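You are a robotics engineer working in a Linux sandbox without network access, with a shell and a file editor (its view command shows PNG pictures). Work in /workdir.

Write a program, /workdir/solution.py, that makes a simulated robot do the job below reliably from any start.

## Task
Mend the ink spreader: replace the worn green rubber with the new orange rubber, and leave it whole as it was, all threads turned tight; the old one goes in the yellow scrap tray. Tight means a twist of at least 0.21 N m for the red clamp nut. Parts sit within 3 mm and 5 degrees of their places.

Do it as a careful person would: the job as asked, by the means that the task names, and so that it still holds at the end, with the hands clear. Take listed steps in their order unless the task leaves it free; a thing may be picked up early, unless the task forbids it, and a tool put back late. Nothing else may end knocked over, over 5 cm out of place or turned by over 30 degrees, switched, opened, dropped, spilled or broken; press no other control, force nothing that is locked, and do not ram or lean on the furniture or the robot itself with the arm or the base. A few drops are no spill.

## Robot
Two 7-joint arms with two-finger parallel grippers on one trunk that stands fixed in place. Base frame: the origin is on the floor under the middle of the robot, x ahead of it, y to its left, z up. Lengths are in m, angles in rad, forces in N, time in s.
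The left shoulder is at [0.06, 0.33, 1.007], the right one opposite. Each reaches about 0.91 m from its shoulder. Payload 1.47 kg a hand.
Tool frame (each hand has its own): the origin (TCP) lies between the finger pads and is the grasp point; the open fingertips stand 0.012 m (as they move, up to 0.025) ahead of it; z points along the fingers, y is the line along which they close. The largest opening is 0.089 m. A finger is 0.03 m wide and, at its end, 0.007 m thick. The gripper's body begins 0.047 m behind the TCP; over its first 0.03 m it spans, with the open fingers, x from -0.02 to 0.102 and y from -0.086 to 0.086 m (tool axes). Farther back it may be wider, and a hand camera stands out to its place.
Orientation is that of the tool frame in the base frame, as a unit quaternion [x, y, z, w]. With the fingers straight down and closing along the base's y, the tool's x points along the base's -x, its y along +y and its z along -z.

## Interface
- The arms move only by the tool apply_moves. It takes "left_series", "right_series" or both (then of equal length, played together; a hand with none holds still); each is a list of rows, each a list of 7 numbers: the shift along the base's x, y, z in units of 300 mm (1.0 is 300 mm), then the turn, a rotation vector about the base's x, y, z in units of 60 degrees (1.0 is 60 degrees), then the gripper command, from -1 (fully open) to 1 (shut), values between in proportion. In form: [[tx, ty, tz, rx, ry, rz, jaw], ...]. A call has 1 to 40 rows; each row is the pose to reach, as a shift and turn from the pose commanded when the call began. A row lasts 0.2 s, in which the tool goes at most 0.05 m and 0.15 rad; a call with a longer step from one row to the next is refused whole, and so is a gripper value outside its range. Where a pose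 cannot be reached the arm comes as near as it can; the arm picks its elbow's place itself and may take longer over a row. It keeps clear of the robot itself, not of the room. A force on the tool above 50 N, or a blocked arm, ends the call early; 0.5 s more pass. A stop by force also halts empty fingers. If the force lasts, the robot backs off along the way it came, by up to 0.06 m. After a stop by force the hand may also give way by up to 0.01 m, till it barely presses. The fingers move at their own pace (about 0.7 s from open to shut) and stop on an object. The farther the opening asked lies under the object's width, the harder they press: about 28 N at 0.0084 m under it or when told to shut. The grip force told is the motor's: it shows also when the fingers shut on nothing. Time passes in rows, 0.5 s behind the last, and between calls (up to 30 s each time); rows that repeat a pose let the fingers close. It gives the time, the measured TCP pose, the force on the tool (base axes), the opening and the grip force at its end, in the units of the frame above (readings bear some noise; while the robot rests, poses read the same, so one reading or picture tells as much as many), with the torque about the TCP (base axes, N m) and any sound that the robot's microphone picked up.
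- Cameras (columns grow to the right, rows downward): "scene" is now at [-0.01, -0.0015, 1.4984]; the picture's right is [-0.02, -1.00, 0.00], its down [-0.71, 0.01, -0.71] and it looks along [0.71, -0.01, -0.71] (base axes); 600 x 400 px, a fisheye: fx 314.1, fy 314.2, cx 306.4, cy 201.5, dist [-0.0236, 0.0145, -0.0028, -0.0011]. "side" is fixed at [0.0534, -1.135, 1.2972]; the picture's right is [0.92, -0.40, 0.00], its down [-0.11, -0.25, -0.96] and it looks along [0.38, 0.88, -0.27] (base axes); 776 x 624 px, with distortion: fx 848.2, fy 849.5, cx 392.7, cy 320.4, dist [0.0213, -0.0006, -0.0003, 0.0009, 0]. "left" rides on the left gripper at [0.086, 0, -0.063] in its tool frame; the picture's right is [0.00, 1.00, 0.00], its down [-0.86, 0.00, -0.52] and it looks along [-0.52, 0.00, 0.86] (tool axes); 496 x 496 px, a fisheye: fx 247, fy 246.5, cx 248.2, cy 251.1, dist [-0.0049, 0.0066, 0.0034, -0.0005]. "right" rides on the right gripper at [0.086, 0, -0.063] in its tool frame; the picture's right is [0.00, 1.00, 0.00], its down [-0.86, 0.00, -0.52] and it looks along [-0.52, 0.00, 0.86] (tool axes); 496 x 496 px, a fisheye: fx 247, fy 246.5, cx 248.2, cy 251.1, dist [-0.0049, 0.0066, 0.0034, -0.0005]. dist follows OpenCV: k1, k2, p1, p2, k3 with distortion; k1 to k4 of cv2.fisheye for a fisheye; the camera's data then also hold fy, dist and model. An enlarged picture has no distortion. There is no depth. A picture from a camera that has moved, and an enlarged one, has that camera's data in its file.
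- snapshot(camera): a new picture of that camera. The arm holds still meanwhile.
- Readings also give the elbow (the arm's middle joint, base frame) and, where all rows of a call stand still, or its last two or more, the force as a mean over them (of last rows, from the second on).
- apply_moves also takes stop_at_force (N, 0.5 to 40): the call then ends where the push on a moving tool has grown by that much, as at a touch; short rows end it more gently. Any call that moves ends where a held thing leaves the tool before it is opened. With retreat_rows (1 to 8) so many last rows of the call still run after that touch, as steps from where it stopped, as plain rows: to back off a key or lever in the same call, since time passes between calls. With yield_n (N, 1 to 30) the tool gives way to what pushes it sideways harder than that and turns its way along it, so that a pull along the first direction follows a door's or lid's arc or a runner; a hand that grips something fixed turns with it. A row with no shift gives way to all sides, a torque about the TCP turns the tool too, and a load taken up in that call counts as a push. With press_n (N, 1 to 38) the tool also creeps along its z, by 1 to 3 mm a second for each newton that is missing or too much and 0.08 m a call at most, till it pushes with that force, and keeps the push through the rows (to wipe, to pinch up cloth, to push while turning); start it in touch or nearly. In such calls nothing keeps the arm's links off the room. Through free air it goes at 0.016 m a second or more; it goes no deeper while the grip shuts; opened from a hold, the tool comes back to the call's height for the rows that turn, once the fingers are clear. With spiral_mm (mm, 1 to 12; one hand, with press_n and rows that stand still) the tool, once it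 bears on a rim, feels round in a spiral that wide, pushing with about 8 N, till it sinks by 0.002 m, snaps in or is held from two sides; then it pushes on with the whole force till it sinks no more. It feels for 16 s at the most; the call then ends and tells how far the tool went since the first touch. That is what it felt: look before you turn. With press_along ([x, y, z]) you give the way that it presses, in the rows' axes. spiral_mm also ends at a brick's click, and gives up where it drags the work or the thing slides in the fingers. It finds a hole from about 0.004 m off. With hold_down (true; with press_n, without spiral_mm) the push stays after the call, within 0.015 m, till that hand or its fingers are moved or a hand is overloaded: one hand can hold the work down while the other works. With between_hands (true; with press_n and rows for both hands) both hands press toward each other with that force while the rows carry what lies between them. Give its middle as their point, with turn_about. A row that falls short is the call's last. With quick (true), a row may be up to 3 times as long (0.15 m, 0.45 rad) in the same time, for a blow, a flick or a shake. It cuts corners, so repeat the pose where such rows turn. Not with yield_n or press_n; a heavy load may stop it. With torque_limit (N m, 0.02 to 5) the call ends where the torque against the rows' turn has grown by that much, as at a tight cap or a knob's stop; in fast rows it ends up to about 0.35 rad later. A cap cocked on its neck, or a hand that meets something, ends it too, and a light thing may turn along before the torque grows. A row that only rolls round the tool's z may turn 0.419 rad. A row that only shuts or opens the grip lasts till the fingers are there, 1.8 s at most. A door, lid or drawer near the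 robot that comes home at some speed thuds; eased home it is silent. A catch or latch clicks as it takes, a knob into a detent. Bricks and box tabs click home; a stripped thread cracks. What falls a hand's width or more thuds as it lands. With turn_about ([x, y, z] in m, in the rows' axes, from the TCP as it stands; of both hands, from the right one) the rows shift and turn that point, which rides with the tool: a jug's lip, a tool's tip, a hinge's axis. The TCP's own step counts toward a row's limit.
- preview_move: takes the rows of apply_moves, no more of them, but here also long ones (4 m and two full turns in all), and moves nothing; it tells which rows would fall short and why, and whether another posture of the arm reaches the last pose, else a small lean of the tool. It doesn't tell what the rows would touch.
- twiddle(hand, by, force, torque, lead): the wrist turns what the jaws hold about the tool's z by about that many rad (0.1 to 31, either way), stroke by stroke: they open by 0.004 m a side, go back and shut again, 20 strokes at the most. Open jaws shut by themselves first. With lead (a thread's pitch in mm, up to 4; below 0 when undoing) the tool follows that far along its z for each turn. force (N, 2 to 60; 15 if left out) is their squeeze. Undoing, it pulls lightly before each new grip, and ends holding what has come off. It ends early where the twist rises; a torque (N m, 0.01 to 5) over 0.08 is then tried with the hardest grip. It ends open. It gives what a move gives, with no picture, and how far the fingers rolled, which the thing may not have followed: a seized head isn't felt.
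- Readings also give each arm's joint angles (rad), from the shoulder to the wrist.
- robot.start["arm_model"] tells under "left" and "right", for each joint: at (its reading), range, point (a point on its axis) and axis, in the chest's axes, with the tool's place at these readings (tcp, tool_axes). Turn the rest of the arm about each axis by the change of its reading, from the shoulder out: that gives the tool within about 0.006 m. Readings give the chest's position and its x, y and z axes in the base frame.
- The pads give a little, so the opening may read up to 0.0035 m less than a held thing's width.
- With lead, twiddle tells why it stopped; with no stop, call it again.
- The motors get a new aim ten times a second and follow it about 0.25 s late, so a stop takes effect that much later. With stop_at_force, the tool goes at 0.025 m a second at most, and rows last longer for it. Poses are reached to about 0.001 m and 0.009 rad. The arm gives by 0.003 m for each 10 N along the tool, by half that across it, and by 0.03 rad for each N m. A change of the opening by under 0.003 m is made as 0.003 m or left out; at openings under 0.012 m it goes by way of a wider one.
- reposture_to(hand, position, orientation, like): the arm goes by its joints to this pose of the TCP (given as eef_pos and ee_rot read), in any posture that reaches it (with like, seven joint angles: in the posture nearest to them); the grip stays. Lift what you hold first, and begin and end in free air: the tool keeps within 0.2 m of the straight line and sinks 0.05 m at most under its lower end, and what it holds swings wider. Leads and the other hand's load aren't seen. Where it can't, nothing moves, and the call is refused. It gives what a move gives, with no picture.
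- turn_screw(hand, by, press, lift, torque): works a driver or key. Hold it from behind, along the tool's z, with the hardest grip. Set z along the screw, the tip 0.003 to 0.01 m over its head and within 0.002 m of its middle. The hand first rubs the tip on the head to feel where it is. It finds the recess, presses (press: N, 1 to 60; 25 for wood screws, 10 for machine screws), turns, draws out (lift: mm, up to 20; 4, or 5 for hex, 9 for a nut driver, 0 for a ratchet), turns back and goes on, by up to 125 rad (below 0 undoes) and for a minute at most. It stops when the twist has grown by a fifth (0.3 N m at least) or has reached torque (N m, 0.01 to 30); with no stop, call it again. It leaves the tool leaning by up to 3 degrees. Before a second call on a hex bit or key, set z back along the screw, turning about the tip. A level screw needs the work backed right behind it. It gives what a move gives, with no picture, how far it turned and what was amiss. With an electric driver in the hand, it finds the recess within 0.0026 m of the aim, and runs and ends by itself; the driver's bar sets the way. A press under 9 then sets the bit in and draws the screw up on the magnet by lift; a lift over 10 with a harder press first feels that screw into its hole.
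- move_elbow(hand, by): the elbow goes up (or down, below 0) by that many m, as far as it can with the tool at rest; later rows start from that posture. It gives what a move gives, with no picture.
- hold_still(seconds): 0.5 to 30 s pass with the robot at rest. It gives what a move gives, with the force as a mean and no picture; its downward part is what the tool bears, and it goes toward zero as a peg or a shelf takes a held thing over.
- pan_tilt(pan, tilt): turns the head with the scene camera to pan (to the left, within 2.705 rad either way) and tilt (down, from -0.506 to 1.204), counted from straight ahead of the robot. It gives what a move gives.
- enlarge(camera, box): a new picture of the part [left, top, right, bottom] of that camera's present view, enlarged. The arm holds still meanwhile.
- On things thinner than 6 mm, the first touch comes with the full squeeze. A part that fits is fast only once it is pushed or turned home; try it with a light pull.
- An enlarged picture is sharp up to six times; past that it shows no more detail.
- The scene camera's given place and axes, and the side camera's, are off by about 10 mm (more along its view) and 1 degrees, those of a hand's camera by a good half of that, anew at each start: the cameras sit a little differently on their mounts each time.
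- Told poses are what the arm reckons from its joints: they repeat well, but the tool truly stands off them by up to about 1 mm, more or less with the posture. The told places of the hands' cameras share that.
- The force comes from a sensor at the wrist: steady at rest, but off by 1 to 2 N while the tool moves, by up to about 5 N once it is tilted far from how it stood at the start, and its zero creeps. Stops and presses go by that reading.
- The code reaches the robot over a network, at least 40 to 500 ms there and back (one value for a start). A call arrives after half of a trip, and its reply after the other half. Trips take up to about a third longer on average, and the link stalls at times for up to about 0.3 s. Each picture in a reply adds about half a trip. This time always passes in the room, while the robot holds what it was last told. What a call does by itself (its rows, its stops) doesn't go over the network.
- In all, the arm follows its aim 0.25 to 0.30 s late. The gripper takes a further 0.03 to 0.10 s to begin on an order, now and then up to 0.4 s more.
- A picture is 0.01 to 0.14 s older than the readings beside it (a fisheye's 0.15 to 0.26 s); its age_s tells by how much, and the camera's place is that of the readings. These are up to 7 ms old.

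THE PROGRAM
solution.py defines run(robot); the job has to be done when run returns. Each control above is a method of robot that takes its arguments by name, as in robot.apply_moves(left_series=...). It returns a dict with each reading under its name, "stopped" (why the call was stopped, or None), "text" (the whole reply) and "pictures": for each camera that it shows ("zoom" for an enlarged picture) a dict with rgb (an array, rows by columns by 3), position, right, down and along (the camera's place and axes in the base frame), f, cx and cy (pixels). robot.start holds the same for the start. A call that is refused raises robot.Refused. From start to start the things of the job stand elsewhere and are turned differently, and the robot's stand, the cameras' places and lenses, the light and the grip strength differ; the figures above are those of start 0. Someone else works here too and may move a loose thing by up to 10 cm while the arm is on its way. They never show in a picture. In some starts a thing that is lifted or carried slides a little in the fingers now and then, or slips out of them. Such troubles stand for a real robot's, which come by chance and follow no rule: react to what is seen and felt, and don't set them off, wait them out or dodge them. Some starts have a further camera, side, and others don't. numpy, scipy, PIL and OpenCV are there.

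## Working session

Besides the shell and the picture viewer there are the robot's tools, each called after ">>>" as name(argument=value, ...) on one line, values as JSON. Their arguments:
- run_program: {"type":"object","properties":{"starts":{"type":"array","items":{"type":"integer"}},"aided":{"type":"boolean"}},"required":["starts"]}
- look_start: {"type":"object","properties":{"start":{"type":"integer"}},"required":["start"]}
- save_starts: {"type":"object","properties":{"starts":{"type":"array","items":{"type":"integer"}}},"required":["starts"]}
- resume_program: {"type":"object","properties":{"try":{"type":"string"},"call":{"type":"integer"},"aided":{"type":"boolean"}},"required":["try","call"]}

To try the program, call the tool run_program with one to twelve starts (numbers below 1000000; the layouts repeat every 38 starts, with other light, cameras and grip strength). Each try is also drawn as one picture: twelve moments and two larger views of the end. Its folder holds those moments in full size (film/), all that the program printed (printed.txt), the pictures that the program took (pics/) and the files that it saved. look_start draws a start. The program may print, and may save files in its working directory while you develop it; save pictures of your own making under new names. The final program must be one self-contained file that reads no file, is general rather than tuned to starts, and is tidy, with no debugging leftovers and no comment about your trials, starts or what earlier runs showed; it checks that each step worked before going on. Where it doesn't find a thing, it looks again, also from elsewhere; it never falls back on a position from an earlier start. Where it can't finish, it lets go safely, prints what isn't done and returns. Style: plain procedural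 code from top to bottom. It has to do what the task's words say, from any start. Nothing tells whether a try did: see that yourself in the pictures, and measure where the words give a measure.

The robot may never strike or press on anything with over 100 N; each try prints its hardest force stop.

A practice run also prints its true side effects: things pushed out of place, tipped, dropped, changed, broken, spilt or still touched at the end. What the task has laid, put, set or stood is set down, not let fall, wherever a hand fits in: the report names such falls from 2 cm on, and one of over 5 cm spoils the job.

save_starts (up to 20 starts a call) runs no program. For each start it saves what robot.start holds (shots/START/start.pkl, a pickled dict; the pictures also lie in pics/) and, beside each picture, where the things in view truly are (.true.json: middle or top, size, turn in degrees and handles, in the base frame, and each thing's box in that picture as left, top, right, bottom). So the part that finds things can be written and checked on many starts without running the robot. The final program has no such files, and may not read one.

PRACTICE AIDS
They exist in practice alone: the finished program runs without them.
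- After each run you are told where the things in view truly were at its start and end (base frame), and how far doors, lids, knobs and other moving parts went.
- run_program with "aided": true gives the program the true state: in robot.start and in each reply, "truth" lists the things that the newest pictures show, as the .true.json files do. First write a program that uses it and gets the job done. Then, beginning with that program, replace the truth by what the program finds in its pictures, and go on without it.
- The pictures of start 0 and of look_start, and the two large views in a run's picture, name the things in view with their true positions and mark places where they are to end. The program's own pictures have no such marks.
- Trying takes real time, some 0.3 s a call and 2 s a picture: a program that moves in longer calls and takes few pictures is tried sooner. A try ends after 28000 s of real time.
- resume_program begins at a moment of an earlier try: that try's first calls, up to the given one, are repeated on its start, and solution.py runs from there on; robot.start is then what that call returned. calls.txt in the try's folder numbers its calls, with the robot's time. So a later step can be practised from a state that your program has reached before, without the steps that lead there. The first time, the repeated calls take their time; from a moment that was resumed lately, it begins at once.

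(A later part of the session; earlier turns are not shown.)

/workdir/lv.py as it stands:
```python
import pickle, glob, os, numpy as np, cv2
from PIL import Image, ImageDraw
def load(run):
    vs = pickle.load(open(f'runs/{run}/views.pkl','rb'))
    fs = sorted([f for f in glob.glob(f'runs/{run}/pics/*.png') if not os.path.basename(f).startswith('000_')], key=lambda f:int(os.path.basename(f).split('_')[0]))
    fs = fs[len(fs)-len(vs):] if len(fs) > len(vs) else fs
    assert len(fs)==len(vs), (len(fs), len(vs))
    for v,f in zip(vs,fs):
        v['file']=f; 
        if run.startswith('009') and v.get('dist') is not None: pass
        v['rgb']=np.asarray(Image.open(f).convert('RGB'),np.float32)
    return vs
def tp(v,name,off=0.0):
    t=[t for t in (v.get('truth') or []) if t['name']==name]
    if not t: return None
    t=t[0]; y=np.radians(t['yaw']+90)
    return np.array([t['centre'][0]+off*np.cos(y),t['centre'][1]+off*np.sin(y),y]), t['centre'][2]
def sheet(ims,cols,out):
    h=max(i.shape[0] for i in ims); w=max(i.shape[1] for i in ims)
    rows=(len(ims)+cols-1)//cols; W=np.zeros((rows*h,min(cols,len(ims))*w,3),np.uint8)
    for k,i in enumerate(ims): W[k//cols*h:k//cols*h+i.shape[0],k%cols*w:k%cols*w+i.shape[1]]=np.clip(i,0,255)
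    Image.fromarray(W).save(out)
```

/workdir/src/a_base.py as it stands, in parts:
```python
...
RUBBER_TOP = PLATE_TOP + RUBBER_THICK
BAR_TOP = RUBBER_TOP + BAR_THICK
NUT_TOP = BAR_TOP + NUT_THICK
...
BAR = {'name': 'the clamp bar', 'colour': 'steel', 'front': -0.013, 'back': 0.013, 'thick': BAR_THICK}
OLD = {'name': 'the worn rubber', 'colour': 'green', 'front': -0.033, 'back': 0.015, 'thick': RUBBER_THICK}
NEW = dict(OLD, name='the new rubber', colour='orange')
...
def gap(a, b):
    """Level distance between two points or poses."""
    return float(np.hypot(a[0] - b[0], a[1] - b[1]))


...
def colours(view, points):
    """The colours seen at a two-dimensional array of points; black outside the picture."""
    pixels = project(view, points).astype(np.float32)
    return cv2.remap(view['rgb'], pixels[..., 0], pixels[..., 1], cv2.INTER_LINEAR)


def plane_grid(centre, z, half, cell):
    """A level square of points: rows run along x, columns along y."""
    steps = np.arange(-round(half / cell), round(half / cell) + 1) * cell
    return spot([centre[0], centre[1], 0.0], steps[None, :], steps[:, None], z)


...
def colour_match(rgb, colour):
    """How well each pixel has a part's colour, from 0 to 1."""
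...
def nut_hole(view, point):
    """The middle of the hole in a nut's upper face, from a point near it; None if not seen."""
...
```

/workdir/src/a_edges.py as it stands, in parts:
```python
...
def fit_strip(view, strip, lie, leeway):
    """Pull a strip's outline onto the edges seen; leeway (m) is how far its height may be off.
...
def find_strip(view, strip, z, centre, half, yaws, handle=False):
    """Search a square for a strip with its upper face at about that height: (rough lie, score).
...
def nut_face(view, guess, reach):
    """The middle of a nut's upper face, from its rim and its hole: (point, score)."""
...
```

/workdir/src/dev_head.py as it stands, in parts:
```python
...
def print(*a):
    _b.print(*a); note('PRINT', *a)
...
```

View /workdir/viz/t9.png

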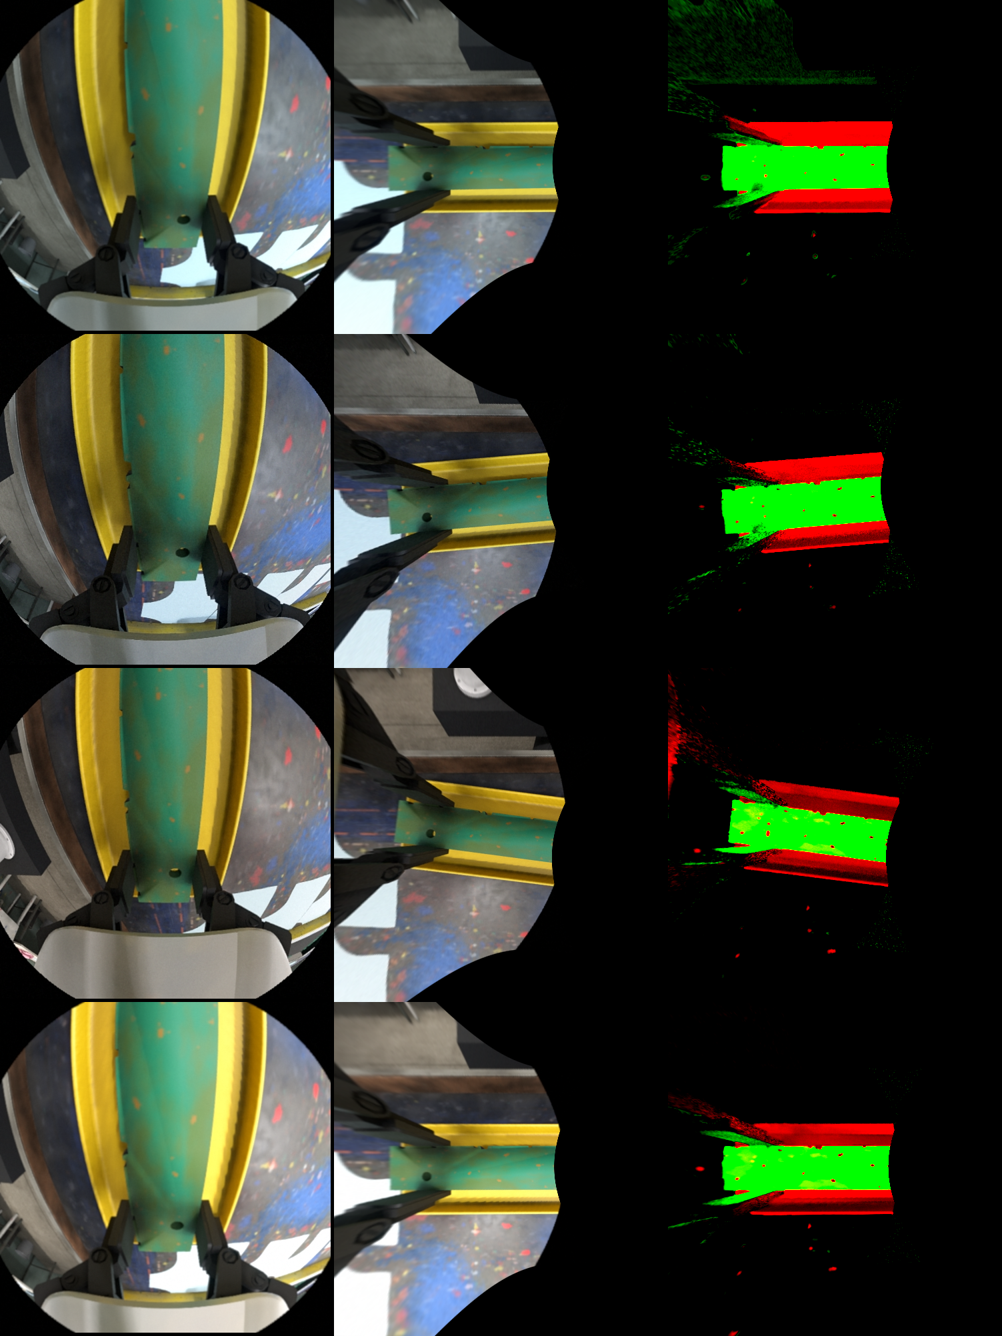

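```bash
cd /workdir; cat > t10.py <<'EOF'
exec(open('src/a_base.py').read()); exec(open('src/a_edges.py').read())
import lv, time
def peaks(view,z,centre,half):
    grid = plane_grid(centre, z, half + 0.02, 0.001)
    match = colour_match(colours(view, grid), 'red').astype(np.float32)
    radius = np.linalg.norm(plane_grid([0, 0], 0, 0.022, 0.001), axis=-1)
    face, hole, around = (radius > 0.006) & (radius < 0.0145), radius < 0.003, (radius > 0.018) & (radius < 0.022)
    kernel = face / face.sum() - 0.4 * hole / hole.sum() - 0.5 * around / around.sum()
    score = cv2.filter2D(match, -1, kernel.astype(np.float32), borderType=cv2.BORDER_CONSTANT)
    out=[]
    while score.max() > 0.5:
        s=score.max(); peak = grid[np.unravel_index(score.argmax(), score.shape)]
        score[np.linalg.norm(grid - peak, axis=-1) < 0.025] = 0
        out.append((peak,s))
    return out
for run in ('010_start0','010_start5','010_start13','010_start30','009_start9'):
    vs=lv.load(run); rows=[]
    for k,v in enumerate(vs):
        w=v['who']
        if 'place' not in v or v['dist'] is None: continue
        if 'calibrate' in w or 'survey' in w:
            nuts=[np.array(t['centre']) for t in v['truth'] or [] if t['name']=='red clamp nut']
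            for p,s in peaks(v,NUT_TOP,[0.58,0],0.3):
                h=nut_hole(v,p); f,fs=nut_face(v,p,0.005)
                real=min([gap(n,p) for n in nuts],default=1)<0.03
                rows.append(f"{k}{'' if real else 'FALSE'}:{s:.2f}/{fs:.2f}/{'None' if h is None else round(gap(h,f)*1000,1)}")
    print(run,' '.join(rows))
print('holder')
for run in ('010_start0','010_start5','010_start13','010_start30'):
    vs=lv.load(run); n=0
    for k,v in enumerate(vs):
        if 'locate_strip' in v['who']:
            top=[(BAR,BAR_TOP),(OLD,RUBBER_TOP),None,(NEW,RUBBER_TOP)][n]; n+=1
            if top is None: continue
            h=[lv.tp(u,'spreader holder',-0.0365) for u in vs[:k+1] if lv.tp(u,'spreader holder') is not None][-1][0]
            t0=time.time(); lie,s=find_strip(v,top[0],top[1],h,0.12,np.radians(np.arange(-90,90,2.0)),handle=True); l2,sh=fit_strip(v,top[0],lie,0.0002)
            print(run,k,top[0]['name'],round(s,2),np.round((lie[:3]-h)*1000,1),np.round((l2[:3]-h)*1000,1),np.round(sh,2),round(time.time()-t0,1))
EOF
python3 t10.py; grep -E '## T|roll' runs/012_start5/log.txt | cut -c1-150 | sed 's/p=\[[^]]*\]//' | sed -n 18,62p; grep TRIAL runs/013_start5/log.txt | cut -c1-110
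```

```text
010_start0 0:0.84/0.45/0.7 0:0.52/0.30/1.1 1:0.81/0.47/0.6 1:0.71/0.44/0.7 2:0.84/0.48/0.5 2:0.70/0.46/0.3 3:1.00/0.71/0.4 3:0.95/0.60/0.7 4:0.85/0.62/0.3 4:0.74/0.51/0.8 5:0.99/0.70/0.5 5:0.53/0.43/0.9 6:0.97/0.79/0.2 7:0.82/0.71/0.2 7:0.62/0.57/0.3 8:1.00/0.83/0.1 8:0.89/0.67/0.2 9:0.95/0.55/0.6 9:0.95/0.61/0.5 10:0.91/0.60/0.2 10:0.76/0.56/0.2 11:0.96/0.61/0.3 11:0.74/0.48/1.1 12:0.94/0.73/0.2 12:0.62/0.33/1.6 13:0.88/0.62/0.2 13:0.75/0.67/0.2 14:0.96/0.69/0.2 14:0.89/0.65/0.3
010_start5 0:0.81/0.54/0.7 1:0.94/0.63/0.7 1:0.59/0.59/0.1 2:0.96/0.59/0.6 2:0.88/0.58/1.1 3:0.97/0.60/0.6 3:0.86/0.55/0.5 4:0.96/0.79/0.1 4:0.94/0.70/0.4 5:0.88/0.69/0.1 5:0.82/0.74/0.2 6:0.99/0.76/0.3 6:0.78/0.55/0.7 7:0.95/0.82/0.2 7:0.52/0.47/0.3 8:0.84/0.73/0.1 8:0.81/0.72/0.2 9:0.97/0.89/0.1 9:0.87/0.73/0.2 10:0.99/0.75/0.3 10:0.93/0.55/0.8 11:0.93/0.61/0.7 11:0.63/0.54/0.4 12:0.98/0.63/0.4 12:0.52/0.45/1.3 13:0.90/0.56/0.8 14:0.85/0.51/0.8 14:0.51/0.40/1.5 15:0.86/0.51/0.8 15:0.85/0.51/1.0
010_start13 0:0.90/0.63/0.1 0:0.69/0.59/0.4 1:0.79/0.55/0.5 2:0.79/0.55/0.7 3:0.78/0.68/0.1 3:0.64/0.59/0.1 4:0.96/0.65/0.3 4:0.91/0.61/0.1 5:0.80/0.66/0.0 5:0.71/0.58/0.3 6:0.93/0.67/0.3 6:0.52/0.45/0.8 7:0.89/0.57/0.2 8:0.81/0.57/0.1 8:0.64/0.51/0.2 9:0.95/0.53/0.1 9:0.89/0.53/0.2 10:0.98/0.85/0.1 10:0.95/0.72/0.4 11:0.92/0.71/0.5 11:0.76/0.69/0.3 12:0.96/0.80/0.2 12:0.66/0.55/0.4 13:0.93/0.85/0.1 14:0.88/0.78/0.1 14:0.68/0.71/0.3 15:0.98/0.91/0.1 15:0.87/0.79/0.2
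010_start30 0:0.82/0.55/0.4 0:0.52/0.44/0.6 1:0.91/0.71/0.1 1:0.72/0.68/0.1 2:0.83/0.53/0.7 2:0.61/0.44/0.3 4:0.85/0.40/0.8 4:0.59/0.44/1.0 5:0.86/0.43/0.3 5:0.57/0.48/0.9 6:0.97/0.63/0.4 6:0.89/0.58/0.7 7:0.76/0.54/0.5 7:0.54/0.48/0.5 8:0.94/0.65/0.3 9:0.92/0.77/0.1 10:0.68/0.64/0.2 11:0.97/0.85/0.1 11:0.82/0.67/0.1 12:0.97/0.75/0.2 12:0.97/0.57/0.8 13:0.93/0.62/0.3 13:0.75/0.65/0.2 14:0.95/0.79/0.3 14:0.66/0.53/0.9 15:0.94/0.85/0.2 16:0.85/0.73/0.1 16:0.69/0.73/0.2 17:0.98/0.87/0.2 17:0.89/0.76/0.3
009_start9 0:0.83/0.49/0.7 0:0.65/0.47/0.4 1:0.86/0.40/0.6 1:0.70/0.37/1.1 2:0.80/0.44/0.8 2:0.69/0.43/0.6 3:0.97/0.64/0.4 3:0.91/0.60/0.6 4:0.84/0.53/0.5 4:0.59/0.47/0.8 5:0.96/0.62/0.4 6:0.90/0.61/0.8 7:0.73/0.49/0.8 8:0.94/0.60/0.7 8:0.85/0.57/0.7 9:0.97/0.66/0.3 9:0.92/0.56/0.4 10:0.90/0.67/0.7 10:0.76/0.67/0.3 11:0.88/0.76/0.5 11:0.67/0.53/0.4 12:0.90/0.63/0.0 12:0.72/0.56/0.5 13:0.87/0.59/0.1 13:0.73/0.62/0.3 14:0.98/0.56/0.2 14:0.91/0.56/0.2
holder
010_start0 19 the clamp bar 0.87 [0.  1.5 0. ] [-0.3  1.6  6.3] [1.   0.69 1.   0.97 0.58 0.62] 1.7
010_start0 24 the worn rubber 0.81 [-1.5  1.5  0. ] [-0.3  1.2  2.5] [0.89 1.   1.   1.   0.17 0.75] 1.7
010_start0 37 the new rubber 0.86 [1.5 1.5 0. ] [ 0.2  1.5 -6.8] [0.97 0.74 0.67 1.   0.71 0.71] 1.6
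010_start5 20 the clamp bar 0.87 [1.5 0.  0. ] [  0.2  -0.6 -13.3] [1.   0.83 1.   1.   0.62 0.58] 1.7
010_start5 25 the worn rubber 0.79 [0. 0. 0.] [  0.4  -0.1 -13.8] [0.92 0.92 1.   1.   0.58 0.96] 1.7
010_start5 38 the new rubber 0.85 [-1.5  0.   0. ] [ 0.2  1.6 -7.4] [0.97 0.83 0.89 1.   0.71 0.58] 1.7
010_start13 20 the clamp bar 0.88 [  0.    0.  -17.5] [-0.3 -2.1 -3.5] [1.   0.71 1.   1.   0.62 0.5 ] 1.7
010_start13 25 the worn rubber 0.83 [  0.   -1.5 -17.5] [-0.5 -2.4 -1.4] [0.9  1.   1.   0.72 0.33 0.92] 1.7
010_start13 38 the new rubber 0.88 [  0.    0.  -17.5] [ -0.2   1.3 -14.1] [0.99 0.9  0.94 1.   0.75 0.79] 1.7
010_start30 22 the clamp bar 0.87 [0. 0. 0.] [ 0.2 -0.4 -2.9] [1.   0.68 1.   1.   0.58 0.46] 1.7
010_start30 27 the worn rubber 0.83 [0. 0. 0.] [-0.2 -0.3 -5.2] [0.89 0.97 1.   0.61 0.29 0.67] 1.7
010_start30 40 the new rubber 0.88 [ 0.  -1.5 17.5] [-0.1 -0.1 13. ] [0.99 0.94 1.   1.   0.88 0.75] 1.7
## T undo 6 -0.0300
54 apply roll<_run_module_as_main r t=127.9  yaw=98.8 pit=-0.1 F=[-0.1, -0.2, 0.0] T=[0.01, -0.01, -0.01] w=0.0318 g=28.1 q
## T undo 7 -0.0100
56 apply roll<_run_module_as_main r t=131.1  yaw=156.6 pit=-0.1 F=[-0.3, -0.5, 0.1] T=[0.05, -0.01, 0.02] w=0.0318 g=27.7 q
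60 apply roll<_run_module_as_main r t=139.3  yaw=78.6 pit=-0.2 F=[-0.1, -0.1, 0.2] T=[0.05, 0.0, -0.09] w=0.0318 g=27.7 q7=
## T -0.0300
64 apply roll<_run_module_as_main r t=144.2  yaw=156.3 pit=0.0 F=[-0.1, -0.1, 0.0] T=[0.02, -0.02, 0.0] w=0.0422 g=0.0 q7=0
67 apply roll<_run_module_as_main r t=148.4  yaw=147.8 pit=0.0 F=[-0.2, -0.5, 0.0] T=[0.01, -0.01, 0.1] w=0.0307 g=28.0 q7=
## T 0 0.0800 [ 0.  -0.2  0. ] 0.0307
69 apply roll<_run_module_as_main r t=151.2  yaw=139.4 pit=0.0 F=[0.3, -0.2, 0.0] T=[-0.01, 0.03, 0.15] w=0.0296 g=27.6 q7=
## T 1 0.0900 [-1.  -0.6  1. ] 0.0296
71 apply roll<_run_module_as_main r t=154.0  yaw=131.0 pit=-0.1 F=[-1.7, -0.5, 1.2] T=[0.01, 0.08, 0.15] w=0.0296 g=27.2 q7
## T 2 0.1500 [-1.5  0.5  0. ] 0.0296
74 apply roll<_run_module_as_main r t=157.2  yaw=122.8 pit=-0.1 F=[-3.4, -0.3, 0.8] T=[0.09, -0.04, 0.34] w=0.0296 g=27.9 q
## T 3 0.2400 [-1.2 -0.2  0.5] 0.0296
76 apply roll<_run_module_as_main r t=160.0  yaw=114.1 pit=-0.2 F=[-1.1, -0.1, 0.0] T=[-0.01, 0.06, 0.35] w=0.0296 g=27.9 q7
## T 4 0.1200 [-1.8 -0.2  0. ] 0.0296
78 apply roll<_run_module_as_main r t=162.8  yaw=106.0 pit=-0.3 F=[-3.7, -0.5, 0.3] T=[0.11, 0.0, 0.56] w=0.0296 g=28.0 q7=
## T 5 0.4500 [-2.8  0.2  0.1] 0.0296
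81 apply roll<_run_module_as_main r t=166.1  yaw=97.4 pit=-0.2 F=[-4.3, -0.8, 0.5] T=[0.06, 0.04, 0.7] w=0.03 g=27.6 q7=1.8
## T 6 0.5300 [-3.2  0.2 -0.1] 0.03
83 apply roll<_run_module_as_main r t=168.9  yaw=88.5 pit=0.0 F=[-4.5, -1.9, 0.4] T=[0.03, 0.19, 0.56] w=0.0307 g=27.7 q7=1
## T 7 0.4100 [-4.6 -1.6  1.1] 0.0307
85 apply roll<_run_module_as_main r t=171.7  yaw=79.9 pit=0.3 F=[-5.3, -1.6, 1.6] T=[-0.02, 0.03, 0.44] w=0.0314 g=27.9 q7=
## T 8 0.4100 [-4.3 -1.1  1. ] 0.0314
88 apply roll<_run_module_as_main r t=175.0  yaw=71.0 pit=-0.1 F=[-3.3, -0.4, -0.2] T=[-0.03, -0.04, 0.29] w=0.0318 g=28.0 q7
## T 9 0.3200 [-3.6 -0.8  1. ] 0.0318
90 apply roll<_run_module_as_main r t=177.8  yaw=62.1 pit=-0.1 F=[-1.8, -0.3, 0.0] T=[-0.01, -0.06, 0.15] w=0.0311 g=27.5 q7
## T 10 0.1300 [-1.2 -1.2 -0.2] 0.0311
92 apply roll<_run_module_as_main r t=180.7  yaw=53.3 pit=-0.2 F=[0.8, 1.0, -0.2] T=[0.04, 0.16, -0.04] w=0.0296 g=27.4 q7=
## T 11 0.1100 [-1.6  0.8  0.8] 0.0296
96 apply roll<_run_module_as_main r t=186.0  yaw=156.5 pit=-0.1 F=[0.2, -0.3, 0.2] T=[0.04, 0.01, -0.01] w=0.0422 g=0.1 q7=
99 apply roll<_run_module_as_main r t=190.6  yaw=148.0 pit=-0.1 F=[-0.2, -0.9, 0.5] T=[0.0, -0.01, 0.11] w=0.0307 g=27.9 q7
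## T 0 -0.1600 [ 0.5 -0.6  0. ] 0.0303
101 apply roll<_run_module_as_main r t=193.4  yaw=140.1 pit=-0.1 F=[-1.6, 0.2, -0.2] T=[0.09, -0.01, 0.36] w=0.0296 g=28.0 
## T 1 0.3400 [-3.5 -0.9  0. ] 0.0296
103 apply roll<_run_module_as_main r t=196.3  yaw=131.6 pit=-0.1 F=[-5.4, -2.5, 0.4] T=[-0.03, 0.11, 0.56] w=0.0303 g=27.9 
## T 2 0.4100 [-3.9 -1.6 -0.1] 0.0307
106 apply roll<_run_module_as_main r t=199.6  yaw=122.9 pit=-0.0 F=[-4.5, -3.3, -0.2] T=[0.01, 0.01, 0.48] w=0.0314 g=28.0 
## T 3 0.3500 [-2.9 -2.5 -0.2] 0.0314
108 apply roll<_run_module_as_main r t=202.3  yaw=114.1 pit=0.2 F=[-4.0, -5.0, -0.1] T=[0.03, -0.08, 0.36] w=0.0318 g=28.0 
## T 4 0.2400 [-3.3 -4.6 -0.1] 0.0318
110 apply roll<_run_module_as_main r t=205.1  yaw=105.1 pit=0.0 F=[-3.8, -3.6, -0.2] T=[-0.04, 0.09, 0.26] w=0.0314 g=28.0 
## T 5 0.2000 [-1.8 -3.  -0.2] 0.0314
113 apply roll<_run_module_as_main r t=208.3  yaw=96.0 pit=0.2 F=[-1.6, -3.3, -0.2] T=[-0.05, 0.04, 0.01] w=0.03 g=28.1 q7=
## TRIAL 1.5000 0 0 [ 0.1   0.04 -0.2   0.02 -0.2  -0.02] [ 0.5184 -0.0569 -0.2172]
## TRIAL -1.5000 0 0 [ 0.    0.01  0.1   0.    0.4  -0.02] [ 0.5184 -0.0566 -0.218 ]
## TRIAL 2.2000 0 0 [ 0.4   0.04  0.1  -0.04 -0.1  -0.06] [ 0.5181 -0.0577 -0.2115]
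## TRIAL -2.2000 0 0 [3.8  0.08 7.2  0.14] [ 0.5179 -0.0567 -0.2161]
## TRIAL 3 0 0 [ 3.8   0.    6.6  -0.05] [ 0.518  -0.0567 -0.2152]
## TRIAL 0 1.5000 1.5000 [ 3.8  -0.17  3.2  -0.45  3.3  -0.43] [ 0.5182 -0.0569 -0.2166]
## TRIAL 0 -1.5000 -1.5000 [ 3.   -0.01 -0.3   0.01 -0.2   0.03] [ 0.5183 -0.0568 -0.2218]
## TRIAL 0 2.2000 2.2000 [3.4  0.11 5.8  0.13] [ 0.5175 -0.0568 -0.2123]
## TRIAL 0 -2.2000 -2.2000 [ 4.3  -0.01] [ 0.5175 -0.0566 -0.2083]
## TRIAL 0 0 2.2000 [ 0.5   0.03  2.4  -0.31  3.5  -0.41] [ 0.5177 -0.0568 -0.2096]
## TRIAL 0 0 -2.2000 [ 0.4   0.02  1.9  -0.14  3.7  -0.39] [ 0.5171 -0.0568 -0.2113]
## TRIAL 0 0 3.2000 [-0.1  -0.02  2.3  -0.35  3.5  -0.46] [ 0.5165 -0.0567 -0.2019]
## TRIAL 0 0 -4.5000 [ 0.3   0.02  0.4  -0.07  3.8  -0.41] [ 0.5167 -0.0564 -0.1997]
## TRIAL 0 3.2000 0 [4.   0.06 7.   0.08] [ 0.5163 -0.0568 -0.1935]
```

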